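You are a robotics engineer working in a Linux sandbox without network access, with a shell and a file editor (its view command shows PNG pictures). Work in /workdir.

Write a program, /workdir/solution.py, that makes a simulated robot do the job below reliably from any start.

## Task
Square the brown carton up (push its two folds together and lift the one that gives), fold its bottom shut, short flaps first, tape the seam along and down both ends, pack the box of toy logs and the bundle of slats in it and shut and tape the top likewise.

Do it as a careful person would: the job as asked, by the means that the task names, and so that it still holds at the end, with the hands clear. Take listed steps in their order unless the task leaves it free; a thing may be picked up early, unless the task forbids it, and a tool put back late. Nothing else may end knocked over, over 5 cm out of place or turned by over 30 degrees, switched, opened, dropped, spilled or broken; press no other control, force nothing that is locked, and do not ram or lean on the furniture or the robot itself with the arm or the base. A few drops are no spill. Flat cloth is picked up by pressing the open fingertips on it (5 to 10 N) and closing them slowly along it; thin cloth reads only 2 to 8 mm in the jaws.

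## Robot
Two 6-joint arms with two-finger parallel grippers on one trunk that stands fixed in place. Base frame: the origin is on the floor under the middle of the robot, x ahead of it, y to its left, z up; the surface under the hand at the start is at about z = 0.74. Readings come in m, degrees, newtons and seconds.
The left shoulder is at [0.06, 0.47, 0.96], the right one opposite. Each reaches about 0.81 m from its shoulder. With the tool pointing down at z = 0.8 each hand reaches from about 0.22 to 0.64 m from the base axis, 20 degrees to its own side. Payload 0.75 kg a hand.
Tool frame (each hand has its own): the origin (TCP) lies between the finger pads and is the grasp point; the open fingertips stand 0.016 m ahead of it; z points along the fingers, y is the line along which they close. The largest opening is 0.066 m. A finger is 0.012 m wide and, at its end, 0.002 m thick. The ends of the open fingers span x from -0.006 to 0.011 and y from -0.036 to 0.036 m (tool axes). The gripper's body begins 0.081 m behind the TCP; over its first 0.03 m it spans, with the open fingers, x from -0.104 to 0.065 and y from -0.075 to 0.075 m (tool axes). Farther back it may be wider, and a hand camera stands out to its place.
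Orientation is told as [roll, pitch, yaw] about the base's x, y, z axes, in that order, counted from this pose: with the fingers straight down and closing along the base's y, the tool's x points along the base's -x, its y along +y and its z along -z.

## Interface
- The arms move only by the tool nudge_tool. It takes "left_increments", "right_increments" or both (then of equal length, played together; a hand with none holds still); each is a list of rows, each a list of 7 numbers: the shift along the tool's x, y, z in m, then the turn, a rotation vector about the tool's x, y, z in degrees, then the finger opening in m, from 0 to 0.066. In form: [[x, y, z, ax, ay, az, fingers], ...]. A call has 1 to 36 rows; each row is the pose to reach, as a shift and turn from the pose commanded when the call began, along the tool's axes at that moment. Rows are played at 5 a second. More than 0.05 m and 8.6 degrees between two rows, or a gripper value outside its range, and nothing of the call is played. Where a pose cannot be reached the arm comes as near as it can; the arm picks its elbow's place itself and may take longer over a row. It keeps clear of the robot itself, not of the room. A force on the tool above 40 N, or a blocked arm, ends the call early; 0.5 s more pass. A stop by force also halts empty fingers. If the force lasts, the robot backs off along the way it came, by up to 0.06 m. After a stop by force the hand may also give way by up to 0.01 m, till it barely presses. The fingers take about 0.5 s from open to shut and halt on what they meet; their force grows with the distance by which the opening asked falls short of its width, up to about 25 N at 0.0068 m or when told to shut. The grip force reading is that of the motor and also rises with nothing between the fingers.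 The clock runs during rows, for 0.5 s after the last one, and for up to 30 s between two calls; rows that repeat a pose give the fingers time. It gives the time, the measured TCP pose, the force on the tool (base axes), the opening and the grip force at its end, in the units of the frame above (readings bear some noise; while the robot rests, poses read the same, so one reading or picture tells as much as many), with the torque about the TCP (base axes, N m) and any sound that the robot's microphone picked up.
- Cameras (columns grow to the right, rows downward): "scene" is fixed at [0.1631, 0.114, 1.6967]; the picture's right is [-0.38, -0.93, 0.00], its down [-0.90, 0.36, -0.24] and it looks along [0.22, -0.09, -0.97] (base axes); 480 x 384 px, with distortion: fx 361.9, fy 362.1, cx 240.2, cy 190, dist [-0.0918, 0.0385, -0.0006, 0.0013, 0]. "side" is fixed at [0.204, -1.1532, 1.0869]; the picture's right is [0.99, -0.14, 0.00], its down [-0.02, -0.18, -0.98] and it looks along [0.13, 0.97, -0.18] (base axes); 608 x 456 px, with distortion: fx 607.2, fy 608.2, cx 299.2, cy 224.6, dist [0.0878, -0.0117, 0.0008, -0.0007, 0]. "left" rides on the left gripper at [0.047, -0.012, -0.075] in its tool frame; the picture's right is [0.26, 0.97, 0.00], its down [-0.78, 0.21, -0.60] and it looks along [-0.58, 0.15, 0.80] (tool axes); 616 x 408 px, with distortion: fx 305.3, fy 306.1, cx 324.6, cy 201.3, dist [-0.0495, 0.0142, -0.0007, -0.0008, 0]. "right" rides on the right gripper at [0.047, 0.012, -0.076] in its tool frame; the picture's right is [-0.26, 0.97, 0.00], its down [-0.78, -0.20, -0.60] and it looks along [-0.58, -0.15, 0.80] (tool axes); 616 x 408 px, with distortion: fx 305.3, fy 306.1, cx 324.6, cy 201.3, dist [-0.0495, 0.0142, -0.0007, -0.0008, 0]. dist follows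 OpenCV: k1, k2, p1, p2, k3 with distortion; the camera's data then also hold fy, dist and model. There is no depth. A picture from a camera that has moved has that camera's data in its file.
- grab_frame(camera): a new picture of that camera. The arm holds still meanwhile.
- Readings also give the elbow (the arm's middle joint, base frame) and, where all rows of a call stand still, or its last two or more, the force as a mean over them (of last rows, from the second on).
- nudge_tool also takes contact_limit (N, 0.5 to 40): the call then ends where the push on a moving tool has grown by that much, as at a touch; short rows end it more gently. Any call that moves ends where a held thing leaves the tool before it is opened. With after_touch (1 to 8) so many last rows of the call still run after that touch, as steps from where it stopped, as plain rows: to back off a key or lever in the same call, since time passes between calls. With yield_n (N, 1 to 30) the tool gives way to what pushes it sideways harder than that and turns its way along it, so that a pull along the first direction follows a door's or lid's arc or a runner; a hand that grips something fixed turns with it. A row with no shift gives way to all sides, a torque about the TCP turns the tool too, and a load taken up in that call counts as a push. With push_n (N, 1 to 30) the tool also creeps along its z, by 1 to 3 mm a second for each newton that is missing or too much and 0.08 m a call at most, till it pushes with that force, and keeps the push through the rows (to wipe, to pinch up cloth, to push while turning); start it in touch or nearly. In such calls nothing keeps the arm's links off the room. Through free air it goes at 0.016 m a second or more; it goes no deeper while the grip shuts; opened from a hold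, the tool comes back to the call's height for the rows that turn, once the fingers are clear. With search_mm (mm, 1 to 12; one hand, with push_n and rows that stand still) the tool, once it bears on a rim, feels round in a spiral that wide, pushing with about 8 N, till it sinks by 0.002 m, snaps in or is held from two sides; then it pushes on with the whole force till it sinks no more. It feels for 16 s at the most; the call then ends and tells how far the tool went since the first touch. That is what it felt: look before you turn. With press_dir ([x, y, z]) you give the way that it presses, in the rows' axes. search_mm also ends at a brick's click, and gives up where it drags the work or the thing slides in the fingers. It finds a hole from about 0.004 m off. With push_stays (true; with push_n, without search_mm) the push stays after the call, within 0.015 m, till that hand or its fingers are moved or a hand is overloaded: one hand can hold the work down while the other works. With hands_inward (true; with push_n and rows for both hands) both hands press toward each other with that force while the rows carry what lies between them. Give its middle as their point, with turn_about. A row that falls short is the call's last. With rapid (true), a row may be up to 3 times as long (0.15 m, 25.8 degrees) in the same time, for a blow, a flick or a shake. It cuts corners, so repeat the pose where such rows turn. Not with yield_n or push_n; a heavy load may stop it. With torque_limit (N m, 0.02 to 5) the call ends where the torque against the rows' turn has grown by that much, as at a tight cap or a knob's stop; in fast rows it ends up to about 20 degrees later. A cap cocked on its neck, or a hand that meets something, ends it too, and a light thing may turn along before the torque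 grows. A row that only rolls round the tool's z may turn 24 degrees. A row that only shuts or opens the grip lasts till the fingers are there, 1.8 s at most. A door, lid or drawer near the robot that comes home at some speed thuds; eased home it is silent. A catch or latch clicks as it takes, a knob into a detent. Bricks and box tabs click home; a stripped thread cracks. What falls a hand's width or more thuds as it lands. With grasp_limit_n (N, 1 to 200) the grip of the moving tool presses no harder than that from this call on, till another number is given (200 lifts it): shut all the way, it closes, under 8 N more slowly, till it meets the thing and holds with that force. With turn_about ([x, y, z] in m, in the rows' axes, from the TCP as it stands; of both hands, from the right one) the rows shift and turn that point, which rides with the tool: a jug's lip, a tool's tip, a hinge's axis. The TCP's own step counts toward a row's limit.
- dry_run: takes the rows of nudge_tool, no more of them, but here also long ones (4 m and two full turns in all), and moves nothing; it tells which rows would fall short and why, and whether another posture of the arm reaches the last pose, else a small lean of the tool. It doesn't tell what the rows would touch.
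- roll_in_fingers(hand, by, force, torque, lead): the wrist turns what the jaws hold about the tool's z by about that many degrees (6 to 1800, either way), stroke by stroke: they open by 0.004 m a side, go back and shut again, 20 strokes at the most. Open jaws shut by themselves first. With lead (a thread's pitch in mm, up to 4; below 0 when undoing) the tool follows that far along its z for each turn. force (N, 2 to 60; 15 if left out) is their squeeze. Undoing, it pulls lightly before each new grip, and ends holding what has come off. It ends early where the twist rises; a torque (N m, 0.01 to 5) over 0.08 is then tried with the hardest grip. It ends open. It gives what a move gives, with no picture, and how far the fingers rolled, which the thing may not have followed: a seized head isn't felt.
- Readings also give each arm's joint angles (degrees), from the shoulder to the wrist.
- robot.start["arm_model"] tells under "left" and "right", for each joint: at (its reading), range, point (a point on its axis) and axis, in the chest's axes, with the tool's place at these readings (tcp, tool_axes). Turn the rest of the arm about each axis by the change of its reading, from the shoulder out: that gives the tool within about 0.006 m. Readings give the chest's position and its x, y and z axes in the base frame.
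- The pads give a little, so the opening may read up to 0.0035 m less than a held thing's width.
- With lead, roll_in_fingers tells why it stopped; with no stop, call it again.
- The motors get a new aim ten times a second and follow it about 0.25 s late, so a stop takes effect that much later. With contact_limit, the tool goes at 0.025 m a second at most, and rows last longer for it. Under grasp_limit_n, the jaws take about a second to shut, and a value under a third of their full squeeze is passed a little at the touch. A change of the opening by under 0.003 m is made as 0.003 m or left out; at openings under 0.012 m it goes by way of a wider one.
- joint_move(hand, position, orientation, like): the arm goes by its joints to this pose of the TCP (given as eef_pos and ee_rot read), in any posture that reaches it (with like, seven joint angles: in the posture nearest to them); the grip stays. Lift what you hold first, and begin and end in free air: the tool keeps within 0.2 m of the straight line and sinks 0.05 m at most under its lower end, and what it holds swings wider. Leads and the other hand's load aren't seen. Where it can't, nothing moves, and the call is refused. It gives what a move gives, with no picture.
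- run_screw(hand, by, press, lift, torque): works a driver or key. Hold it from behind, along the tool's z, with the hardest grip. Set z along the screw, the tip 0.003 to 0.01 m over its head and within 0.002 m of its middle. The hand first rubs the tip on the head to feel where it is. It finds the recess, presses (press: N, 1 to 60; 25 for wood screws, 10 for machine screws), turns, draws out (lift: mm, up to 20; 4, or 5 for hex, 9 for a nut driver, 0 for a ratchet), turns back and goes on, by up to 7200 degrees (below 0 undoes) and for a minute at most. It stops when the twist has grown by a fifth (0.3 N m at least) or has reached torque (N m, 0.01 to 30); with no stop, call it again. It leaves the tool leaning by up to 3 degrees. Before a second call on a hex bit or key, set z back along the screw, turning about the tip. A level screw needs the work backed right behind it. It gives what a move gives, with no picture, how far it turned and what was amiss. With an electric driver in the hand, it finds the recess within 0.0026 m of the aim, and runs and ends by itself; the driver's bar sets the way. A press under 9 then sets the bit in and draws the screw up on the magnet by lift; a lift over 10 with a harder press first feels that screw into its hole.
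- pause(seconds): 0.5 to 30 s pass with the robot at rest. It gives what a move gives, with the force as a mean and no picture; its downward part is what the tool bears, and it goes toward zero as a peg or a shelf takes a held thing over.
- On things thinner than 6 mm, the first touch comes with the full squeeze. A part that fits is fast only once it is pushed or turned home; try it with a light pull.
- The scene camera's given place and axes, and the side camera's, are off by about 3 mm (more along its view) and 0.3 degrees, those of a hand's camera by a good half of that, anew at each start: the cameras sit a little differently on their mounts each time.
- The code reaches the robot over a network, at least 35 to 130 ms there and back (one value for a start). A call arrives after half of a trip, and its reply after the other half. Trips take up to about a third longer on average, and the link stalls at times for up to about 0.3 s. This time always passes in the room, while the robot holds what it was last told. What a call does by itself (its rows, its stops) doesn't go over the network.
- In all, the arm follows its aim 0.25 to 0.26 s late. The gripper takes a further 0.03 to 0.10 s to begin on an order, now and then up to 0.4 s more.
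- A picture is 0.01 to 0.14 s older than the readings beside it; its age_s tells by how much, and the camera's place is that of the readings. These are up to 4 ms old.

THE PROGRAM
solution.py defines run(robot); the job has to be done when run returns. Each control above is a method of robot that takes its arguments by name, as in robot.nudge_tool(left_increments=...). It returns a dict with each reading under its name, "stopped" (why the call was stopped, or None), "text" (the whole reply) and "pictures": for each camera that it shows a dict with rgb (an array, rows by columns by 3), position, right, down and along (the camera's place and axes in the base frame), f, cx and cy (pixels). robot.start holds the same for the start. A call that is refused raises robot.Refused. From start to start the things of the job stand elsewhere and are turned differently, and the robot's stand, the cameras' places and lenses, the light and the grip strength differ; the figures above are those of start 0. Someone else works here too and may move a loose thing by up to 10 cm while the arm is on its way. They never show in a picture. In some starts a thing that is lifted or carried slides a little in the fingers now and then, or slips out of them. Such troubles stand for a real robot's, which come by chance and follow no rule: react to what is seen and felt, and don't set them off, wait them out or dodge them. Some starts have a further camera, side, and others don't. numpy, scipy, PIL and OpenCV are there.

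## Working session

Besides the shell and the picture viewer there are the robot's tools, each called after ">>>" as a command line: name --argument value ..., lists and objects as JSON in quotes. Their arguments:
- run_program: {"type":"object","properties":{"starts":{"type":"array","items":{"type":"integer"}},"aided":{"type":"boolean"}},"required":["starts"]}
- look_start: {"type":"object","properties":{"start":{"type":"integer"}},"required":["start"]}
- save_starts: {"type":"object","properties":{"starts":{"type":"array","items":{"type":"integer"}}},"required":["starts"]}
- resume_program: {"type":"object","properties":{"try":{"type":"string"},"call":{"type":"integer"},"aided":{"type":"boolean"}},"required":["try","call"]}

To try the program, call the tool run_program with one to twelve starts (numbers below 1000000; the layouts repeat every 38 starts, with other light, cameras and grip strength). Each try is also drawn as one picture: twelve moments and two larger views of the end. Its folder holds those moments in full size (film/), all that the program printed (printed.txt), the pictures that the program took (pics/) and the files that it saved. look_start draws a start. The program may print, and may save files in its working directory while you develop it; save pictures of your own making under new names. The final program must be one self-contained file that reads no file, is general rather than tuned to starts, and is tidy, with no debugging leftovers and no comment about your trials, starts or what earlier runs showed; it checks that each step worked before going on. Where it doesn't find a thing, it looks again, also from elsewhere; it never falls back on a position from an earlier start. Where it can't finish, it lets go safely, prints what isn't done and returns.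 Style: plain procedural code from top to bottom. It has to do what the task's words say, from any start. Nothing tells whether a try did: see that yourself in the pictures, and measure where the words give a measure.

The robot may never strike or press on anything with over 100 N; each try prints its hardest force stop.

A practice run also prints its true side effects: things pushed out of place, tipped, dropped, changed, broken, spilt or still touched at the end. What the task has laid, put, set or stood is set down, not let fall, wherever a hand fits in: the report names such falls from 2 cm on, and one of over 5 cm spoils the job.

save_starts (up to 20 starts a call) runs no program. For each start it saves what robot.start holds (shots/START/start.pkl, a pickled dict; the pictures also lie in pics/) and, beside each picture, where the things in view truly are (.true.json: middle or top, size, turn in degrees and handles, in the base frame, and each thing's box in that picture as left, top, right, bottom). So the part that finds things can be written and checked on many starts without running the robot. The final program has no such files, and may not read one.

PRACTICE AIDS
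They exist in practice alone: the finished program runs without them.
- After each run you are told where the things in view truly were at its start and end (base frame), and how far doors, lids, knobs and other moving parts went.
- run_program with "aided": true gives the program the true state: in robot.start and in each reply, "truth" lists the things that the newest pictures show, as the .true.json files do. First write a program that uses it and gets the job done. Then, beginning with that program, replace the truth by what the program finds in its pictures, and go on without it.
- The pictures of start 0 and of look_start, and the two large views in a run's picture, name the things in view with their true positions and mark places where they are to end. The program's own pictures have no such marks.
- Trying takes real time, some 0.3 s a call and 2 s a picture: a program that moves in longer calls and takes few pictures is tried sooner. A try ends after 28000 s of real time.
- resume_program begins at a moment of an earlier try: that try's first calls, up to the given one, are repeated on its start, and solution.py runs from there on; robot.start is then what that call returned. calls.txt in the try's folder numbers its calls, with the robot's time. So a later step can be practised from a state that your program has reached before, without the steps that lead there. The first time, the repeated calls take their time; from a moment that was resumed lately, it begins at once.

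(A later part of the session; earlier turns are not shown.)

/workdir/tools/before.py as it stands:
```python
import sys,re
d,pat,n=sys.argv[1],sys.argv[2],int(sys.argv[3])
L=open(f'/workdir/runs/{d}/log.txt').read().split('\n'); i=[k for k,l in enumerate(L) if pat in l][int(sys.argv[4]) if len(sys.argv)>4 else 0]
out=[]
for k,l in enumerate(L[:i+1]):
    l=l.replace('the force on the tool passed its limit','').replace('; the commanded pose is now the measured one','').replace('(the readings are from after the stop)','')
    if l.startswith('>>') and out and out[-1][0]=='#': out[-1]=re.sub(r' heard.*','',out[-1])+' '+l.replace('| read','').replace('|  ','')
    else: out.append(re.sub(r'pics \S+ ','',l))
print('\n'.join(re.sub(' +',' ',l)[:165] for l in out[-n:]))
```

```bash
cd /workdir && sed -n 520,680p src/job.py
```

```text
        return (*from_end(h, lid, 0, -SIDE[h] * (72 + radius * sin - 5 * cos), radius * cos + 4 * sin, 0, 56, TIP_END),
                -SIDE[h] * newtons * level(lid[1] - 90))
    box = seek_carton(UPRIGHT)
    if box.flaps[:2].max() < -8:
        return True
    if apart(box, S["packing"], 0.03, 12):
        return slide(box, S["packing"], UPRIGHT)
    lid = raised(box, TABLE + UPRIGHT / 1000)
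    get_ready(lambda h: [from_end(h, lid, 150, -SIDE[h] * 50, 150, 0, 56), pose(h, -20, 110), pose(h, 45)])
    both(lambda h: [from_end(h, lid, 0, -SIDE[h] * 50, z, 0, 56, TIP_END) for z in (110, 54)], step=0.015)
    both(lambda h: [pose(h, 0), *(pose(h, angle, 56, 4) for angle in (15, 30, 47))], step=0.005)
    both(lambda h: [pose(h, angle) for angle in (25, -5)], step=0.01)
    both(lambda h: [from_end(h, lid, along, -SIDE[h] * 60, z, 0, 56, TIP_END) for along, z in ((0, 110), (190, 160))], step=0.02)


def picking_path(name, thing, way_in):
    """The left hand's poses above one of the goods, in front of it and on it, or None where it can't get there."""
    options = []
    for heading in (thing[1], thing[1] + 180):
        hold = at(raised(thing, TABLE + SIZES[name][2] - 0.014)[0] + level(heading) * 0.004, aim(heading, 59), TIP_END)
        above = shifted(hold, UP * 0.18 - 0.05 * unit(hold[0] - shoulder("left")))
        path = [above, shifted(hold, -0.11 * hold[1][:, 2]), hold, shifted(hold, UP * 0.05), above]
        room = clearance(hand_points(path), name)
        if room > 0 and reaches("left", path + way_in):
            options.append((gap(hold, way_in[-1])[1] - 4000 * min(room, 0.02), path))
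    return min(options, key=lambda option: option[0])[1] if options else None


def drag_goods(name, thing, way_in):
    """Draws one of the goods over the table with a fingertip, to where the left hand can take it."""
    def pose(point, height, newtons=0):
        return pressing(at(point + UP * height, aim(heading_of(point - shoulder("left")) - 18, 47), TIP_END, 0.0), newtons)

    def merit(goal):
        outline = np.array([spot(goal, along * SIZES[name][0], 0, -10) for along in range(-500, 501, 100)])
        free = clearance(outline, name) > SIZES[name][1] / 2 + 0.005
        return 2 * free + (picking_path(name, goal, way_in) is not None) - np.linalg.norm(goal[0] - top[0])
    top = raised(thing, TABLE + SIZES[name][2])
    goals = [(np.array([x, y, top[0][2]]), thing[1]) for x in (0.36, 0.41, 0.46, 0.51) for y in (0.13, 0.17)]
    way = max((goal for goal in goals if apart(goal, top, 0.03, 90)), key=merit)[0] - top[0]
    start = top[0] - 0.007 * unit(way)
    end = start + unit(way) * min(np.linalg.norm(way), 0.12)
    above = pose(start - 0.05 * unit(start - shoulder("left")), 0.16)
    jump("left", above, pose(start, 0), pose(end, 0))
    move(left=pose(start, 0.02), step=0.02)
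    move(left=[pose(start, 0, 5), pose(end, 0, 5)], step=0.006)
    move(left=pose(end, 0.2), step=0.02)


def pack(name, floor):
    """Takes one of the goods from the table and sets it down in the carton, on what lies there that many mm high."""
    box = seek_carton(UPRIGHT)
    if seen_inside(survey(), box, name):
        S["packed"].append(name)
        S["things"].pop(name)
        return True
    if apart(box, S["packing"], 0.03, 12):
        return slide(box, S["packing"], UPRIGHT)
    rest = floor + SIZES[name][2] * 1000 - 14
    way_in = [from_end("left", box, along, 0, z, 0, 59, TIP_END) for along, z in
              ((110, 215), (30, 205), (-24, 140), (-24, rest + 25), (-24, rest))]
    S["things"]["carton"] = [(spot(box, 0, 0, height), turn(UP, box[1]), np.array(size))
                             for height, size in ((82, (0.22, 0.15, 0.164)), (145, (0.21, 0.185, 0.035)))]
    goods = {key: note_thing(key, seek(key, find_thing, key)) for key in SIZES if key not in S["packed"]}
    path = picking_path(name, goods[name], way_in)
    if path is None:
        return drag_goods(name, goods[name], way_in)
    jump("left", (*path[0], OPEN), *path, *way_in)
    move(left=path[1])
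    seen = find_thing([look("left"), look("scene")], name)
    if seen is None or apart(seen, goods[name], 0.015, 8):
        raise Unfinished(f"the {name} has been moved")
    path = picking_path(name, seen, way_in) or path
    move(left=between(path[1], path[2], 0.6), step=0.02)
    move(left=path[2], step=0.008)
    move(left=[(*path[2], 0.0)] * 4)
    width = S["width"]["left"]
    S["way_back"] = path[::-1][:3]
    if width < SIZES[name][2] - 0.005:
        raise Unfinished(f"the fingers have missed the {name}")
    move(left=[*path[3:], *way_in[:2]], step=0.02, swing=6)
    if not holds("left", width):
        raise Unfinished(f"the {name} has slipped")
    move(left=way_in[2:4], step=0.012, swing=3)
    move(left=shifted(way_in[-1], -UP * 0.003), step=0.006)
    S["way_back"], loose = None, min(width + 0.017, OPEN)
    move(left=[(*way_in[-1][:2], loose)] * 3 + [(*pose[:2], loose) for pose in way_in[-2::-1]], step=0.016, swing=4)


def get_bearings():
    """Calibrates arms and cameras and chooses the places for taping and packing, as near as the table's edge allows."""
    calibrate()
    note_casts(survey())
    far = ramp(table_front(survey()), 0.265, 0.3)
    S.update(work=partway(*TAPING_PLACES, far), packing=partway(*PACKING_PLACES, far), gun=GUN_HANGING, gun_home=None, strips=[], misses=0)
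    return True


def lift_clear(h):
    """Draws a hand back and up, as far as the arm allows."""
    p, axes = S["cmd"][h]
    back = (p - 0.015 * axes[:, 2] * [1, 1, 0] + 0.015 * UP, axes)
    for height, pull in ((1.06, 0), (1.06, 0.05), (1.0, 0.05), (1.0, 0.1), (0.95, 0.1)):
        up = shifted(back, UP * max(height - back[0][2], 0) + pull * unit((shoulder(h) - p) * [1, 1, 0]))
        if follow(h, S["goal"][h], [S["cmd"][h], back, up]) is not None:
            return move(**{h: [back, up]}, step=0.015)


def let_go():
    """After a trouble: puts back what the hands hold and takes them clear of the work."""
    for h in HANDS[::-1]:
        lift_clear(h)
    if S["load"]["right"] is not None and S["width"]["right"] > 0.01:
        jump("left", LOOKOUTS[0]["left"])
        lay_gun_down()
    if S["way_back"] and S["width"]["left"] > 0.01:
        jump("left", *S["way_back"])
        move(left=[*S["way_back"], *[(None, None, OPEN)] * 3, *S["way_back"][::-1]], step=0.012)
    S["load"]["right"] = S["way_back"] = None


def achieve(step, *args):
    """Repeats a step, which looks first and then acts, until it finds that there is nothing left to do."""
    for _ in range(12):
        try:
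            if step(*args):
                return True
        except (Unfinished, S["robot"].Refused) as trouble:
            print(f"Trouble: {trouble}")
            for _ in range(3):
                try:
                    let_go()
                    break
                except (Unfinished, S["robot"].Refused) as trouble:
                    print(f"Trouble while letting go: {trouble}")
    return False


STEPS = (("calibrating", get_bearings),
         ("squaring the carton up", square_up),
         ("shutting and taping its bottom", close_side, INVERTED),
         ("putting the tape gun down", put_gun_back),
         ("turning the carton over", turn_over),
         ("spreading its top flaps", splay_flaps),
         ("packing the toy logs", pack, LOGS, 8),
         ("packing the slats", pack, SLATS, 50),
         ("shutting and taping its top", close_side, UPRIGHT),
         ("putting the tape gun back", put_gun_back))


def run(robot):
    begin(robot)
    for k, (_, step, *args) in enumerate(STEPS):
        if not achieve(step, *args):
            print("Not done:", ", ".join(words for words, *_ in STEPS[k:]))
            return
    print("The carton is packed, shut and taped.")
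```

```bash
cd /workdir && cat src/see.py src/find.py
```

```text
LEAFLET_GUESS = np.array([0.68, -0.08, 0.87])
LEAFLET_AXES = np.array([-Y, unit([0.6, 0, 1]), unit([-1, 0, 0.6])]).T
LEAFLET_VIEWS = ((-25, -25, 148, 76, 83, -26), (50, -30, 150, -100, 30, 15), (39, 7, 150, -18, -52, 71),
                 (46, 11, 61, -8, 82, 15))
LOOKOUTS = ({"left": (np.array([0.36, 0.27, 1.18]), aim(-85, 87), OPEN), "right": (np.array([0.46, -0.39, 1.15]), aim(105, 82), OPEN)},
            {"left": (np.array([0.42, 0.40, 1.12]), aim(-75, 84), OPEN), "right": (np.array([0.38, -0.55, 1.12]), aim(85, 88), OPEN)},
            {"left": (np.array([0.3, 0.14, 1.15]), aim(-25, 85), OPEN), "right": (np.array([0.28, -0.28, 1.18]), aim(10, 88), OPEN)})
ERROR_SPREAD = np.array(([1, 0.25, 0.3, 3, 1, 1.7] + [0.0017] * 3 + [0.17] * 3) * 2
                        + [0.003, 0.003, 0.005] + [0.3] * 3 + [0.1, 0.3, 0.3])


def arm_corners(h):
    """Points round the hand and round the forearm."""
    limbs = links(h, S["joints"][h] + S["offset"][h])[1]
    ends = shoulder(h) + np.cumsum([UPPER_ARM * limbs[0], FOREARM * limbs[1]], axis=0)
    return hand_points([S["at"][h]]), (ends[:, None] + 0.06 * np.vstack([np.eye(3), -np.eye(3)])).reshape(-1, 3)


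def look(camera):
    """A new picture, freed of distortion, with the readings that its camera's place depends on."""
    picture = S["robot"].grab_frame(camera=camera)["pictures"][camera]
    lens = np.array([[picture["f"], 0, picture["cx"]], [0, picture["fy"], picture["cy"]], [0, 0, 1]])
    view = dict(camera=camera, lens=lens, rgb=cv2.undistort(picture["rgb"], lens, np.array(picture["dist"], float)),
                told=(np.array(picture["position"]), np.array([picture[k] for k in ("right", "down", "along")]).T),
                arm=(S["read"].get(camera), S["joints"].get(camera)),
                robot=[corners for h in HANDS if h != camera for corners in arm_corners(h)])
    view["place"] = camera_place(view, S["offset"].get(camera), S["mount"][camera])
    return view


def camera_place(view, offset, mount):
    position, axes = view["told"]
    if view["camera"] in HANDS:
        read, joints = view["arm"]
        tool = true_pose(view["camera"], read, joints, offset)
        error = tool[1] @ read[1].T
        position, axes = tool[0] + error @ (position - read[0]), error @ axes
    return position + axes @ mount[:3], axes @ Rot.from_rotvec(mount[3:], degrees=True).as_matrix()


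def project(view, points):
    d = (points - view["place"][0]) @ view["place"][1]
    return d[..., :2] / np.maximum(d[..., 2:], 0.005) * np.diag(view["lens"])[:2] + view["lens"][:2, 2]


def rectify(view, image, points):
    """What a picture shows at a grid of points."""
    return cv2.remap(image, project(view, points).astype(np.float32), None, cv2.INTER_LINEAR)


def leaflet_features(view):
    """Features of the print, found in a frontal view: their rays in the camera's axes, and their descriptors."""
    def on_leaflet(cells):
        return LEAFLET_GUESS + (cells - [400, 300]) * [0.001, -0.001] @ LEAFLET_AXES[:, :2].T
    grey = cv2.cvtColor(view["rgb"], cv2.COLOR_RGB2GRAY)
    frontal = rectify(view, grey, on_leaflet(np.dstack(np.meshgrid(np.arange(800), np.arange(600)))))
    keys, descriptors = cv2.SIFT_create(contrastThreshold=0.03).detectAndCompute(frontal, None)
    cells = np.array([key.pt for key in keys]).reshape(-1, 2)
    rays = (on_leaflet(cells) - view["place"][0]) @ view["place"][1]
    return cells, rays / rays[:, 2:], descriptors


def shared_features(a, b):
    """The rays of the features that two views have in common, or None."""
    if min(len(a[0]), len(b[0])) < 20:
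        return None
    pairs = np.array([(m.queryIdx, m.trainIdx) for m, n in cv2.BFMatcher().knnMatch(a[2], b[2], k=2)
                      if m.distance < 0.75 * n.distance])
    if len(pairs) < 20:
        return None
    good = cv2.findHomography(a[0][pairs[:, 0]], b[0][pairs[:, 1]], cv2.RANSAC, 2.0)[1].ravel() > 0
    return (a[1][pairs[good, 0]], b[1][pairs[good, 1]]) if good.sum() >= 20 else None


def fit_errors(views):
    """Finds the joints' offsets and the cameras' mounting errors that make all views of the leaflet agree."""
    features = [leaflet_features(view) for view in views]
    shared = {(i, j): shared_features(features[i], features[j]) for i in range(len(views)) for j in range(i)}
    shared = {pair: rays for pair, rays in shared.items() if rays}
    if not shared:
        return False

    def unpack(x):
        e = x * ERROR_SPREAD
        normal = unit(LEAFLET_AXES @ [e[31], e[32], 1])
        return (dict(left=e[:6], right=e[12:18]), dict(left=e[6:12], right=e[18:24], scene=e[24:30]),
                (normal, normal @ LEAFLET_GUESS + e[30]))

    def misfits(x):
        offset, mount, (normal, distance) = unpack(x)
        places = [camera_place(view, offset.get(view["camera"]), mount[view["camera"]]) for view in views]
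        out = []
        for pair, rays in shared.items():
            spots, blur = [], 0
            for k, ray in zip(pair, rays):
                ray = ray @ places[k][1].T
                depth = ((distance - normal @ places[k][0]) / (ray @ normal))[:, None]
                spots.append(places[k][0] + depth * ray)
                blur = blur + (depth / views[k]["lens"][0, 0]) ** 2
            out.append(((spots[0] - spots[1]) @ LEAFLET_AXES[:, :2] / np.sqrt(blur)).ravel())
        return np.concatenate(out)

    x = np.zeros(len(ERROR_SPREAD))
    for tolerance in (100, 30, 10, 3, 1, 0.5, 0.5, 0.5):
        misfit = misfits(x)
        slopes = np.array([misfits(x + step) - misfit for step in np.eye(len(x)) * 1e-4]).T / 1e-4
        weighted = slopes.T / (1 + (misfit / tolerance) ** 2) / (4 * tolerance) ** 2
        x -= np.linalg.solve(weighted @ slopes + np.eye(len(x)), weighted @ misfit + x)
    offset, S["mount"], (normal, distance) = unpack(x)
    S["_cal"] = (np.median(np.abs(misfit)), {k: len(r[0]) for k, r in shared.items()}, x)
    for h in HANDS:
        set_offsets(h, offset[h])
    spots = []
    for (k, _), (rays, _) in shared.items():
        position, axes = camera_place(views[k], offset.get(views[k]["camera"]), S["mount"][views[k]["camera"]])
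        rays = rays @ axes.T
        spots += list(position + rays * ((distance - normal @ position) / (rays @ normal))[:, None])
    across = unit(np.cross(UP, normal))
    axes = np.array([across, np.cross(normal, across), normal]).T
    middle = axes @ np.percentile(spots @ axes, [0.5, 99.5], axis=0).mean(axis=0)
    S["things"]["leaflet"] = [(middle - 0.05 * normal, axes, np.array([0.44, 0.33, 0.1]))]
    used = [views[k]["camera"] for k in set(np.ravel(list(shared)))]
    return min(map(used.count, HANDS)) >= 3 and np.median(np.abs(misfit)) < 0.6


def calibrate():
    """Looks at the leaflet from several postures to learn how far the readings are off."""
    views = []
    for h in HANDS:
        move(**{h: (np.array([0.36, -0.42 * SIDE[h], 1.12]), aim(0, 80))}, step=0.04, swing=8)
    for nod in (0, 6):
        views.append(look("scene"))
        for h in HANDS:
            for q in LEAFLET_VIEWS:
                if swing_to(h, np.add(q, [0, 0, 0, 0, nod, 0.0])):
                    views.append(look(h))
            jump(h, LOOKOUTS[0][h])
        if fit_errors(views):
            return
    raise Unfinished("the cameras don't show the leaflet well enough to calibrate the arms")


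def survey(lookout=LOOKOUTS[0]):
    """Pictures from all cameras, with the hands clear of the work."""
    for h in HANDS:
        if gap(S["cmd"][h], lookout[h])[0] > 0.002:
            jump(h, lookout[h])
        if gap(S["cmd"][h], S["at"][h])[0] > 0.007:
            swing_to(h, S["goal"][h])
    S["views"] = S["views"] or [look(camera) for camera in CAMERAS]
    return S["views"]


TABLE = 0.74
TABLE_CELLS = np.dstack([*np.meshgrid(np.linspace(0.15, 0.8, 131), np.linspace(-0.62, 0.38, 201), indexing="ij"),
                         np.full((131, 201), TABLE)])
MATERIALS = ("card", "red", "green")
LOGS, SLATS, GUN = "box of toy logs", "bundle of slats", "tape gun"
SIZES = {LOGS: (0.125, 0.052, 0.042), SLATS: (0.15, 0.032, 0.03)}
INVERTED, UPRIGHT = 162, 92
FLAP_ANGLES = ((0, 0, 0), (-16, -16, 0), (0, 0, 55), (50, 50, 87), (90, 90, 90))
Carton = namedtuple("Carton", "point heading wall flaps parts")


def ramp(x, low, high):
    return np.clip((x - low) / (high - low), 0, 1)


def tints(rgb):
    """How warm, how green and how bright each pixel is."""
    smooth = cv2.GaussianBlur(rgb.astype(np.float32), (0, 0), 0.6)
    r, g, b = np.moveaxis(np.log(smooth + 4), -1, 0)
    return r - b, g - (r + b) / 2, smooth.max(axis=-1)


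def note_casts(views):
    """Learns from the blue table how each camera tinges its pictures."""
    for view in views:
        warm, green, bright = (rectify(view, image, TABLE_CELLS[34:80, 20:160]) for image in tints(view["rgb"]))
        plain = (bright > 0.35 * np.percentile(bright, 95)) & (np.abs(green) < 0.12)
        plain &= warm < np.percentile(warm[plain], 20) + 0.1
        S["cast"][view["camera"]] = np.median(warm[plain]), np.median(green[plain])


def materials(view):
    """How much each pixel looks like the table and like each of the materials, from 0 to 1."""
    if "materials" not in view:
        warm, green, bright = tints(view["rgb"])
        warm, green = warm - S["cast"][view["camera"]][0], green - S["cast"][view["camera"]][1]
        view["materials"] = dict(table=ramp(warm, 0.28, 0.1) * ramp(np.abs(green), 0.16, 0.08) * ramp(bright, 25, 45),
                                 card=ramp(warm, 0.4, 0.62) * ramp(green, -0.1, -0.02) * ramp(bright, 18, 30),
                                 red=ramp(warm, 0.35, 0.6) * ramp(green, -0.06, -0.16) * ramp(bright, 14, 24),
                                 green=ramp(warm, 0.6, 0.4) * ramp(green, 0.12, 0.24) * ramp(bright, 14, 24))
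        for corners in view["robot"]:
            cv2.fillConvexPoly(view["materials"]["table"], cv2.convexHull(project(view, corners).astype(np.int32)), 0)
    return view["materials"]


def evidence(view, material):
    """How much each pixel speaks for or against a part of that material covering it; the rarer red counts for more."""
    if material not in view:
        shares = materials(view)
        others = sum(shares[name] for name in MATERIALS if name != material)
        votes = 1.15 * shares[material] - 0.85 * shares["table"] - 0.35 * np.minimum(others, 1) - 0.15
        view[material] = votes * (2.5 if material == "red" else 1)
    return view[material]


def block(xs, ys, zs):
    return np.array([(x, y, z) for x in xs for y in ys for z in zs]) / 1000


def drum(x, y, radius, zs):
    return np.array([(x, y, z) + radius * level(angle) for angle in range(0, 360, 18) for z in zs]) / 1000


def placed(parts, point, axes):
    return [(material, point + corners @ axes.T) for material, corners in parts]


def on_table(parts, x, y, heading):
    return placed(parts, np.array([x, y, TABLE]), turn(UP, heading))


# A thing is a list of convex parts (material, corners), given in its own axes.
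GUN_PARTS = [("red", block((-61, 66), (-12, 10), (-17, 17))), ("card", drum(132, 24, 55, (-24, 24))),
             ("red", drum(132, 24, 37, (23, 25))),
             ("card", np.array([(x, y, z) for x, y in ((180, 51), (240, -29)) for z in (-24, 24)]) / 1000)]
PARTS = {LOGS: [("green", block((-62.5, 62.5), (-26, 26), (0, 42)))],
         SLATS: [(material, block(xs, (-16, 16), (0, 30)))
                 for material, xs in (("red", (-75, -25)), ("card", (-25, 25)), ("red", (25, 75)))],
         GUN: placed(GUN_PARTS, UP * 0.029, np.eye(3))}
# The boxes (middle, turn, size) that the hands stay clear of.
BOUNDS = {**{name: [((0, 0, 0), 0, size)] for name, size in SIZES.items()},
          GUN: [((0.01, 0, -0.005), 0, (0.142, 0.024, 0.048)), ((0.164, -0.015, 0), 0, (0.168, 0.066, 0.058)),
                *(((0.132, 0.024, 0), by, (0.106, 0.044, 0.052)) for by in range(0, 180, 45))]}


def tube_parts(wall):
    """The carton on its side, its short walls risen to that angle."""
    cos, sin, _ = level(wall)
    half, lean, height = 105 + 3 * sin, 140 * cos, 8 + 138 * sin
    ring = [(half, 2), (half - lean, height), (-half - lean, height), (-half, 2)]
    return [("card", np.array([(x, y, z) for x, z in (ring[k - 1], ring[k]) for y in (-115.5, 115.5)]) / 1000)
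            for k in range(4)]


def carton_parts(top, wall, front, back, ends):
    """The carton on end, its walls that high, its upper flaps turned in by these angles."""
    short = 73 * level(wall)
    ring = [108 * X + short, -108 * X + short, -108 * X - short, 108 * X - short]
    parts = [np.array(ring) + 4 * UP] if top == UPRIGHT else []
    for a, b, angle in zip(ring, ring[1:] + ring[:1], (front, ends, back, ends)):
        flap = 71 * (level(angle)[0] * UP + level(angle)[1] * unit(np.cross(UP, b - a)))
        parts += [np.array([a, b, a + top * UP, b + top * UP]), np.array([a, b, a + flap, b + flap]) + top * UP]
    return [("card", corners / 1000) for corners in parts]


def silhouette(view, parts):
    """The materials that the parts would show, numbered from 1, in a window of the picture; and that window."""
    pixels = [project(view, corners) for _, corners in parts]
    size = np.array(view["rgb"].shape[1::-1])
    low = np.clip(np.concatenate(pixels).min(axis=0) - 12, 0, size - 1).astype(int)
    high = np.clip(np.concatenate(pixels).max(axis=0) + 12, low + 1, size).astype(int)
    picture = np.zeros((high - low)[::-1], np.uint8)
    for k in np.argsort([-np.linalg.norm(corners.mean(axis=0) - view["place"][0]) for _, corners in parts]):
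        hull = cv2.convexHull(((pixels[k] - low) * 16).astype(np.int32))
        cv2.fillConvexPoly(picture, hull, 1 + MATERIALS.index(parts[k][0]), shift=4)
    return picture, np.s_[low[1]:high[1], low[0]:high[0]]


def search(views, parts, headings, near=None):
    """The few places on the table (x, y, heading), near a point if one is given, where all of the parts get most votes."""
    rng, planes, probes, best = np.random.default_rng(0), {}, [], []
    for material, corners in parts:
        points = rng.dirichlet(np.full(len(corners), 2 / len(corners)), 60 // len(parts)) @ corners
        probes.append([(point[:2], (material, round(point[2] / 0.02) * 0.02)) for point in points])
    for material, z in {key for part in probes for _, key in part}:
        planes[material, z] = sum(rectify(view, evidence(view, material), TABLE_CELLS + UP * z) for view in views)
    too_far = near is not None and np.linalg.norm(TABLE_CELLS - near, axis=-1) > 0.125
    for heading in headings:
        to_cells = turn(UP, heading)[:2, :2] / 0.005
        votes = [np.mean([np.roll(planes[key], -np.round(to_cells @ xy).astype(int), (0, 1)) for xy, key in part], axis=0)
                 for part in probes]
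        votes = np.mean(votes, axis=0) + np.min(votes, axis=0) - 100 * too_far
        best.append((votes.max(), *TABLE_CELLS.reshape(-1, 3)[votes.argmax(), :2], heading))
    return [row[1:] for row in sorted(best, reverse=True)[:5]]


def match(views, parts):
    """How much the pictures speak for the parts being there."""
    total = 0
    for view in views:
        picture, window = silhouette(view, parts)
        total += sum(evidence(view, material)[window][picture == 1 + MATERIALS.index(material)].sum() for material in dict(parts))
    return total


def fit(views, build, starts, steps, spread):
    """The values for which the parts that build makes of them match the pictures best, sought from the best starts."""
    def cost(x, start):
        return 20 * np.sum((x * steps / spread) ** 2) - match(views, build(*(start + x * steps)))
    results, steps = [], np.array(steps, float)
    for start in sorted(np.array(starts, float), key=lambda start: cost(0, start))[:3]:
        x = np.zeros(len(start))
        for size in (1, -0.4):
            simplex = x + np.vstack([0 * x, size * np.eye(len(x))])
            x = minimize(cost, x, (start,), "Nelder-Mead", options=dict(initial_simplex=simplex, xatol=0.04, fatol=20)).x
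        results.append((cost(x, start), start + x * steps))
    return min(results, key=lambda result: result[0])[1]


def borne_out(views, parts):
    """Whether one camera at least shows the parts in their colours, with no bare table on them and no more of them beside."""
    rows = []
    for view in views:
        picture, window = silhouette(view, parts)
        shares = {name: share[window] for name, share in materials(view).items()}
        own = min(shares[name][picture == 1 + MATERIALS.index(name)].sum() / (np.sum(picture == 1 + MATERIALS.index(name)) + 20)
                  for name in dict(parts))
        rim = (cv2.dilate(picture, np.ones((15, 15))) > 0) & (cv2.dilate(picture, np.ones((7, 7))) == 0)
        rows.append([(picture > 0).sum(), own, shares["table"][picture > 0].sum(), rim.sum(), shares[parts[0][0]][rim].sum()])
    area, own, bare, rim, beside = np.transpose(rows)
    S["_agree"] = np.array(rows)
    return own.max() > 0.6 and bare.sum() < 0.1 * area.sum() and beside.sum() < 0.2 * rim.sum()


def locate(views, parts, headings, last=None):
    """Where on the table (x, y, heading) a thing of known shape is most likely to be, near its last place if that is given."""
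    starts = search(views, parts, headings, last and last[0]) + ([(*last[0][:2], last[1])] if last else [])
    return fit(views, lambda *place: on_table(parts, *place), starts, [0.008, 0.008, 5], np.inf)


def find_thing(views, name):
    """The middle of one of the goods or of the gun's handle and its heading, or None."""
    for last in [S["places"][name], None] if name in S["places"] else [None]:
        x, y, heading = locate(views, PARTS[name], range(-90, 270 if name == GUN else 90, 10), last)
        if borne_out(views, on_table(PARTS[name], x, y, heading)):
            return np.array([x, y, TABLE + (0.029 if name == GUN else SIZES[name][2] / 2)]), heading


def find_carton(views, top=None):
    """The carton as it lies on its side or, given the height of its walls, as it stands; or None."""
    def parts(*form):
        return carton_parts(top, *form) if top else tube_parts(*form)

    def build(x, y, heading, *form):
        return on_table(parts(*form), x, y, heading)
    forms = [(88, *angles) for angles in FLAP_ANGLES] if top else [(2,), (30,), (60,), (85,)]
    steps, spread = ([0.01, 0.01, 5, 6, 8, 8, 8], [1, 1, 360, 6, 4, 4, 4]) if top else ([0.01, 0.01, 5, 8], [1, 1, 360, 20])
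    headings = range(40, 220 if top else 141, 10)
    values = fit(views, build, [(*place, *form) for form in forms for place in search(views, parts(*form), headings)], steps, spread)
    if top:
        values = fit(views, build, [(*values[:3], *form) for form in forms], steps, spread)
    if borne_out(views, build(*values)):
        return Carton(np.array([*values[:2], TABLE]), values[2], values[3], values[4:], parts(*values[3:]))


def find_lying(views, box):
    """The carton if it lies on a long wall rather than stands on end, else None."""
    shapes = [[("card", block((-110, 110), (-half, half), (0, height)))] for half, height in ((82, 149), (75, 163))]
    places = [locate(views, parts, [box[1]], box) for parts in shapes]
    lying, standing = (match(views, on_table(parts, *place)) for parts, place in zip(shapes, places))
    S["_agree"] = lying - standing
    if lying > standing - 600:
        return Carton(np.array([*places[0][:2], TABLE]), places[0][2], 90, None, shapes[0])


def seek(what, find, *args):
    """Looks for a thing from the usual posture and, if need be, from others."""
    for lookout in LOOKOUTS:
        found = find(survey(lookout), *args)
        if found is not None:
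            return found
    raise Unfinished(f"the {what} isn't to be seen as it should be")


def seek_carton(top=None):
    S["carton"] = seek("carton", find_carton, top)
    return S["carton"]


def note_thing(name, found):
    """Keeps the place of a thing and boxes round it, for the hands to stay clear of."""
    point, axes = found[0], turn(UP, found[1])
    S["places"][name] = found
    S["things"][name] = [(point + axes @ middle, axes @ turn(UP, by), np.array(size)) for middle, by, size in BOUNDS[name]]
    return found


def table_front(views):
    """Where the table begins, ahead of the robot."""
    blue = np.median([rectify(view, materials(view)["table"], TABLE_CELLS[:50, 20:160]) for view in views], axis=0).mean(axis=1)
    rise = np.convolve(np.pad(blue, 4, "edge"), np.repeat([1, 0, -1], [4, 1, 4]), "valid")
    return TABLE_CELLS[rise.argmax(), 0, 0]


def seen_inside(views, box, name):
    """Whether the colour of one of the goods shows through the mouth of the carton."""
    material, areas = PARTS[name][0][0], []
    mouth = on_table([(material, block((-92, 92), (-58, 58), (UPRIGHT + 60,)))], *box[0][:2], box[1])
    for view in views:
        picture, window = silhouette(view, mouth)
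        pixel = np.linalg.norm(view["place"][0] - box[0] - UP * 0.05) / view["lens"][0, 0]
        areas.append(materials(view)[material][window][picture > 0].sum() * pixel ** 2)
    S["_agree"] = np.array(areas)
    return max(areas) > 0.025 ** 2


def looks_shut(view, lid):
    """Whether the long flaps meet, so that the dark inside doesn't show between them."""
    points = np.array([[spot(lid, along, across, 2) for across in range(-56, 57, 4)] for along in range(-28, 29, 7)])
    bright = np.median(rectify(view, tints(view["rgb"])[2], points), axis=0)
    S["_agree"] = np.sort(bright[6:-6])[2] / np.percentile([*bright[:6], *bright[-6:]], 30)
    return np.sort(bright[6:-6])[2] > 0.8 * np.percentile([*bright[:6], *bright[-6:]], 30)


def tape_contrast(view, lid, places):
    """How much warmer the line of the seam looks than the card beside it, at these (along, height) places."""
    points = np.array([[spot(lid, along, across, height) for across in (-44, -38, -32, -14, -7, 0, 7, 14, 32, 38, 44)]
                       for along, height in places])
    near, middle, far = (np.median(part, axis=1) for part in np.split(rectify(view, tints(view["rgb"])[0], points), [3, 8], axis=1))
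    return np.median([middle - near, middle - far, 0 * middle], axis=0)


def taped_share(views, lid):
    """Along how much of the seam one of the pictures shows tape."""
    seam = [(along, 2) for along in range(-99, 100, 9)]
    return np.mean(np.abs([tape_contrast(view, lid, seam) for view in views]).max(axis=0) > 0.15)
```

```bash
cd /workdir && cat src/dev.py && cat tools/build.py && cat exp/m0.py && python3 tools/before.py 099_start32 "48 N" 25 | cut -c1-260
```

```text
import json as _js, pickle as _pk, base64 as _b64, copy as _copy, traceback as _tb, time as _time
np.set_printoptions(precision=4, suppress=True, linewidth=200)
_LOG = []
_OUT = open('log.txt', 'w')
def print(*a, end='\n'):
    if isinstance(S.get('robot'), _Proxy): S['robot']._flush()
    _w(*a)
def _w(*a):
    _OUT.write(' '.join(map(str, a)) + '\n'); _OUT.flush()
say = print
TRUTH = {}
def mm(v): return np.round(np.asarray(v) * 1000).astype(int)
class _Proxy:
    def __init__(s, robot, n0):
        s._r = robot; s._n = n0; s.start = robot.start; s.Refused = robot.Refused; s._pend = None; s._last = None
        s._truth(robot.start)
    def _truth(s, r):
        if 'truth' in r:
            TRUTH['_new'] = sorted(set([t['name'] for t in r['truth']] + (TRUTH.get('_new', []) if s._last == 'grab_frame' else [])))
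            for t in r['truth']: TRUTH[t['name']] = t
    def _snap(s):
        if _LOG: _LOG[-1]['S'] = _copy.deepcopy({k: (None if k == 'views' else v) for k, v in S.items() if k != 'robot' and not k.startswith('_')}); _LOG[-1]['S'].pop('carton', 0)
    def _flush(s):
        if s._pend is None: return
        n, name, kw, r = s._pend; s._pend = None
        o = f"#{n} t{r['time_s']:.0f}"
        for h in HANDS:
            if h + '_increments' in kw or kw.get('hand') == h or name == 'pause':
                p = S['at'][h][0]
                o += f" | {h[0]} {mm(p)} e{mm(p-S['cmd'][h][0])} a{gap(S['at'][h],S['cmd'][h])[1]:.1f} F{np.round(r[h+'_ft_force']).astype(int)} w{r[h+'_gripper_width']*1000:.1f}"
        known = ('time_s', 'left_', 'right_', 'chest', 'left joints', 'right joints', 'stops so far')
        ex = [l for l in r['text'].split('\n') if not l.startswith(known)]
        _w(o.replace('  ', ' ').replace('[ ', '['), *ex)
    def __getattr__(s, name):
        def f(**kw):
            s._snap(); s._flush()
            s._n += 1
            try: r = getattr(s._r, name)(**kw)
            except s.Refused as e:
                _w(f'#{s._n} REFUSED {name} {e}'); raise
            s._truth(r); s._last = name
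            for c, pc in r.get('pictures', {}).items():
                cv2.imwrite(f'p{s._n:04d}_{c}.png', pc['rgb'][..., ::-1], [cv2.IMWRITE_PNG_COMPRESSION, 1])
                _js.dump({k: (np.asarray(v).tolist()) for k, v in pc.items() if k != 'rgb'}, open(f'p{s._n:04d}_{c}.json', 'w'))
            _LOG.append(dict(n=s._n, name=name, kw=kw, reply={k: v for k, v in r.items() if k not in ('pictures',)}))
            if 'time_s' in r: s._pend = (s._n, name, kw, r)
            return r
        return f
_run = run
def experiment(robot): _run(robot)
def run(robot):
    px = _Proxy(robot, _RESUME[0] if _RESUME else 0)
    try:
        if _RESUME:
            S.update(_pk.loads(_b64.b64decode(_RESUME[1]))); S['robot'] = px
        experiment(px)
    except Exception:
        px._flush(); _w(_tb.format_exc())
    finally:
        px._snap(); px._flush()
        _pk.dump(_LOG, open('log.pkl', 'wb'))
def ang():
    o=''
    for n in sorted(TRUTH['_new'],key=lambda n:n.split()[-2:][::-1]):
        if n.endswith('flap') or n.endswith('left wall'): o+=' '+''.join(w[0] for w in n.split()[2:4])+'=%.0f'%TRUTH[n]['now']
    return o
def tr(tag=''):
    if not TRUTH: return say(tag)
    o=tag+ang()
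    for k,v in ((' lt=-0',''),(' rt=-0',''),(' lt=0',''),(' rt=0',''),(' ft=0',''),(' bt=0',''),(' ft=-0',''),(' bt=-0',''),(' lb=90',''),(' rb=90',''),(' fb=90',''),(' bb=90','')): o=o.replace(k,v)
    c=true_carton()
    if c: o+=f" | C{mm(c[0])} y{c[1]:.0f}"
    say(o+others())
def true_carton():
    N=TRUTH.get('_new',[]); g=lambda n,k='centre':np.array(TRUTH[n][k],float)
    if 'brown carton' in N and 'brown carton back wall' in N:
        c=(g('brown carton')+g('brown carton back wall'))/2
        ax=[g(n,'axis') for n in N if n.endswith('flap') and ('front' in n or 'back' in n)]
        if ax: return c,heading_of(ax[0])%180
    if 'brown carton left wall' in N and 'brown carton right wall' in N:
        a,b=g('brown carton left wall'),g('brown carton right wall'); return (a+b)/2,heading_of(a-b)%180
_WAS={}
def others():
    o=''
    for n in ('box of toy logs','bundle of slats','red tape gun','carton leaflet'):
        if n in TRUTH:
            t=TRUTH[n]; v=np.array([*mm(t['centre']),t['yaw'],t['tilt']]).astype(int)
            if n not in _WAS or np.abs(v-_WAS[n]).max()>3: o+=f' {n.split()[-1]}{v}'; _WAS[n]=v
    return o
def _ag():
    A=S.get('_agree'); return ' '.join('%d/%d/%d'%(100*r[1],100*r[2]/max(r[0],1),100*r[4]/max(r[3],1)) for r in A)
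_look=look
def look(camera):
    S['mount'].setdefault(camera,np.zeros(6)); v=_look(camera); v['n']=S['robot']._n; return v
def _pics(views): return 'pics %d-%d'%(views[0]['n'],views[-1]['n'])
_find_carton=find_carton
def find_carton(views,top=None):
    t0=_time.process_time(); c=_find_carton(views,top); o=f"  FIND carton{top or 0} {_pics(views)} [{_ag()}] {_time.process_time()-t0:.1f}s -> "
    if c is None: o+='None'
    else:
        o+=f"{mm(c[0][:2])} y{c[1]:.0f} w{c.wall:.0f} f{np.round(c.flaps).astype(int)}"
        if TRUTH:
            t=true_carton() if top else (np.array(TRUTH['brown carton']['centre']),TRUTH['brown carton']['yaw'])
            if t: o+=f" err{mm(c[0]-t[0])[:2]} {wrap(c[1]-t[1],180):.1f}"
    tr(o+' ||'); return c
_find_thing=find_thing
def find_thing(views,name):
    c=_find_thing(views,name); o=f"  FIND {name.split()[-1]} {_pics(views)} [{_ag()}] -> "
    if c is None: o+='None'
    else:
        o+=f"{mm(c[0][:2])} y{c[1]:.0f}"
        t=TRUTH.get('red tape gun' if name==GUN else name)
        if t: o+=f" err{mm(c[0]-(t['handles'][0] if name==GUN else t['centre']))[:2]} {wrap(c[1]-t['yaw'],180):.1f}"
    say(o+others()); return c
_seen_inside=seen_inside
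def seen_inside(views,box,name):
    r=_seen_inside(views,box,name); say(f"  INSIDE {name.split()[-1]} {_pics(views)} {np.round(np.sqrt(S['_agree'])*1000)} {r}"); return r
_find_lying=find_lying
def find_lying(views,box):
    r=_find_lying(views,box); say('  LYING %.0f'%S['_agree'],r is not None); return r
_looks_shut=looks_shut
def looks_shut(view,lid):
    r=_looks_shut(view,lid); say('  SHUT %.2f'%S['_agree'],view['n'],r); return r
_taped_share=taped_share
def taped_share(views,lid):
    r=_taped_share(views,lid); say('  TAPED share %.2f'%r,_pics(views)); return r
_is_taped=is_taped
def is_taped(lid,depth):
    say('-- is_taped'); r=_is_taped(lid,depth); say('  IS_TAPED',r); return r
_tape_contrast=tape_contrast
def tape_contrast(view,lid,places):
    r=_tape_contrast(view,lid,places)
    if len(places)<10: say(f"  CLOSEUP {round((lid[0][2]-TABLE)*1000)} {view['camera']} {view['n']}",np.round(r,2))
    return r
_feel_table=feel_table
def feel_table(flat):
    r=_feel_table(flat); say('  TABLE',{h:round(v*1000,1) for h,v in r.items()}); return r
_note_grip=note_grip
def note_grip():
    _note_grip(); g,Rg=S['gun']; E=Rot.from_matrix(Rg@GUN_HANGING[1].T).as_rotvec(degrees=True); o=f"  GRIP pic {S['robot']._n} {mm(g)} {np.round(E,1)}"
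    if 'red tape gun' in TRUTH.get('_new',[]):
        t=TRUTH['red tape gun']; p,Rt=S['at']['right']; R=Rt@Rg.T; hp=np.array(t['handles'][0])
        d=R.T@(np.array(t['centre'])-hp); pry=heading_of(d)-10.8; piv=np.degrees(np.arctan2(d[2],d[0])); G=R@turn(UP,pry)@turn(Y,-piv)
        o+=f" true: pry {pry:.1f} piv {piv:.1f} roller err {mm(R.T@(p+R@(ROLLER-g)-hp-G@ROLLER))}"
    tr(o)
_get_bearings=get_bearings
def _logged(f):
    def g(*a):
        say('==',f.__name__,*[x for x in a if isinstance(x,(int,str))]); r=f(*a)
        if f is _get_bearings: say('cal %.2f'%S['_cal'][0],len(S['_cal'][1]),'work',mm(S['work'][0]),*(np.round(S['offset'][h],1) for h in HANDS))
        return r
    return g
STEPS=tuple((w,_logged(f),*a) for w,f,*a in STEPS)
def _sub(name):
    f=globals()[name]
    def g(*a,**k):
        say('--',name); return f(*a,**k)
    globals()[name]=g
for _n in 'drag_flat open_tube carry slide fold_short_flaps fold_long_flaps hold_flaps take_gun tape_seam lay_gun_down drag_goods let_go'.split(): _sub(_n)
CLOSEUPS=False
_roll_tape=roll_tape
def roll_tape(lid,*rows,**k):
    r=_roll_tape(lid,*rows,**k); R=S['at']['right'][1]@S['gun'][1].T; p=S['at']['right'][0]+R@(ROLLER-S['gun'][0])-lid[0]
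    h=S['heard']; o=roller(true_lid(UPRIGHT if S['packed'] else INVERTED) or lid) if TAPEPICS else 'read %s'%mm([p@level(lid[1]),p@level(lid[1]-90),p[2]])
    say('>>',*np.round(rows[-1]).astype(int),'|',h,'|',o); return r
TAPEPICS=False
_lay=lay_gun_down
def lay_gun_down():
    _lay()
    if CLOSEUPS: closeups()
def closeups():
    top=UPRIGHT if S['packed'] else INVERTED
    box=find_carton(survey(),top)
    if box is None: return
    lid=raised(box,TABLE+top/1000)
    for h in HANDS:
        for row in ((215,0,10,66,62),(200,0,10,66,72),(190,0,20,66,80),(180,0,20,66,86)):
            p=from_end(h,lid,*row); path=[shifted(p,UP*0.08),p]
            if reaches(h,path,2) and clearance(hand_points(path),'carton')>-0.03:
                try:
                    jump(h,*path); move(**{h:p}); look(h); say(f"  CLOSEUP {top} {h} {S['robot']._n}"); move(**{h:path[0]})
                except Unfinished as e: say('closeup',e)
                break
def roller(lid,cam='scene'):
    """true roller position in the lid's axes"""
    cam and look(cam); t=TRUTH['red tape gun']; hp=np.array(t['handles'][0]); R=S['at']['right'][1]@S['gun'][1].T
    d=R.T@(np.array(t['centre'])-hp); pry=heading_of(d)-10.8; piv=np.degrees(np.arctan2(d[2],d[0]))
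    G=R@turn(UP,pry)@turn(Y,-piv); c,yaw=lid; f=lambda p:mm([(p-c)@level(yaw),(p-c)@level(yaw-90),(p-c)[2]])
    lean=np.degrees(np.arctan2(-G[:,0]@level(yaw),-G[2,0]))
    return f"roller {f(hp+G@ROLLER)} read {f(S['at']['right'][0]+R@(ROLLER-S['gun'][0]))} lean {lean:.0f} pry {pry:.0f} piv {piv:.0f}"
def true_lid(top):
    c=true_carton(); return (np.array([c[0][0],c[0][1],TABLE+top/1000+0.002]),c[1]) if c else None
def stepper(lid,top):
    def go(*rows,pic=True,step=0.005):
        S['heard']=''; move(right=[gun_pose(lid,*r) for r in rows],step=step,swing=3); h=S['heard']; o=''
        if pic:
            look('scene'); t=true_lid(top); o=roller(t or lid,None)+(' L%s'%mm((t[0]-lid[0])@turn(UP,lid[1]))[:2] if t else '')
        say('>>',*np.round(rows[-1]).astype(int),'|',h,'|',o); return h
    return go
def rd(lid):
    R=S['at']['right'][1]@S['gun'][1].T; p=S['at']['right'][0]+R@(ROLLER-S['gun'][0])-lid[0]; return p@level(lid[1])*1000
import sys,pickle,base64,glob,os
# build.py exp.py [try call]
src=''.join(open(f).read() for f in open('src/parts').read().split())
res='None'
if len(sys.argv)>2:
    d=glob.glob(f'runs/{int(sys.argv[2]):03d}_*')[0] if sys.argv[2].isdigit() else 'runs/'+sys.argv[2]
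    L=pickle.load(open(d+'/log.pkl','rb'))
    n=int(sys.argv[3]) if len(sys.argv)>3 else L[-1]['n']
    e=[x for x in L if x['n']==n][0]
    res=repr((n,base64.b64encode(pickle.dumps(e['S'])).decode()))
    open('.resume','w').write(os.path.basename(d)[:3])
    print('resume',os.path.basename(d),n)
open('solution.py','w').write(src+f'_RESUME={res}\n'+open('src/dev.py').read()+open(sys.argv[1]).read())
compile(open('solution.py').read(),'solution.py','exec')

#150 t256 | l [359 269 1181] e[-1 -1 1] a0.2 F[-7 5 -8] w66.0
 FIND gun [80/2/0 14/3/0 0/0/0] -> [ 471 -431] y0 err[ 1 -2] 1.4
-- fold_short_flaps
#154 t259 | l [300 -48 1024] e[-2 2 -1] a0.3 F[-4 10 -3] w57.0
#155 t261 | r [488 -263 1028] e[0 1 3] a0.3 F[-14 -4 -4] w55.8
#159 t263 | l [301 -51 969] e[-1 1 0] a0.2 F[3 -4 3] w57.0 | r [487 -263 969] e[0 0 0] a0.3 F[2 0 4] w55.8
#160 t268 | l [339 -91 903] e[1 0 -4] a0.3 F[4 -4 11] w57.0 | r [449 -221 902] e[-4 3 -5] a0.6 F[1 2 7] w55.8
#161 t271 | l [303 -52 970] e[1 -1 1] a0.5 F[4 -10 -1] w57.0 | r [488 -263 970] e[0 0 1] a0.2 F[-14 -2 -2] w55.8
-- fold_long_flaps
#162 t274 | l [385 -51 946] e[0 1 -2] a0.5 F[-5 10 -2] w64.0 | r [404 -263 949] e[-1 0 0] a0.3 F[11 2 0] w65.8
#163 t276 | l [383 -63 924] e[2 -1 2] a3.7 F[-2 8 23] w64.4 | r [407 -251 923] e[-1 2 1] a2.4 F[-10 -2 20] w64.4
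#164 t280 | l [366 -80 923] e[6 0 -2] a0.6 F[10 -11 23] w49.1 | r [423 -230 921] e[-8 5 -5] a2.3 F[-14 0 21] w49.4
#165 t283 | r [414 -220 933] e[-21 34 2] a6.1 F[0 20 5] w64.0
#166 t284 | r [416 -216 924] e[-19 36 14] a7.2 F[-5 15 31] w65.4
#167 t287 | l [358 -61 927] e[3 0 -4] a0.5 F[-6 10 3] w64.5
#168 t288 | l [357 -63 913] e[2 -1 2] a0.6 F[-6 11 15] w64.6
#169 t295 | l [363 -101 970] e[1 0 0] a0.2 F[-6 11 -2] w63.8
#170 t298 | l [360 -108 929] e[3 0 8] a0.9 F[-2 5 25] w63.6
#171 t300 | r [501 -327 999] e[-1 -1 -1] a0.3 F[-13 0 -3] w65.7
#172 t304 | r [461 -390 1150] e[1 0 0] a0.5 F[0 1 -6] w65.7
 FIND carton162 [46/49/36 94/0/66] 1.6s -> None || bb=46 fb=46 lb=88 rb=88 bt=-1 ft=-1 lt=-13 lw=88 | C[ 494 -342 1047] y172
 SHUT 1.13 174 True
-- take_gun
#175 t306 | r [461 -390 1151] e[1 0 1] a0.3 F[1 0 -5] w65.7
#176 t309 | r [512 -420 994] e[0 0 0] a0.1 F[-4 -1 -3] w65.7 stopped in row 9 (right hand): at 48 N 
```

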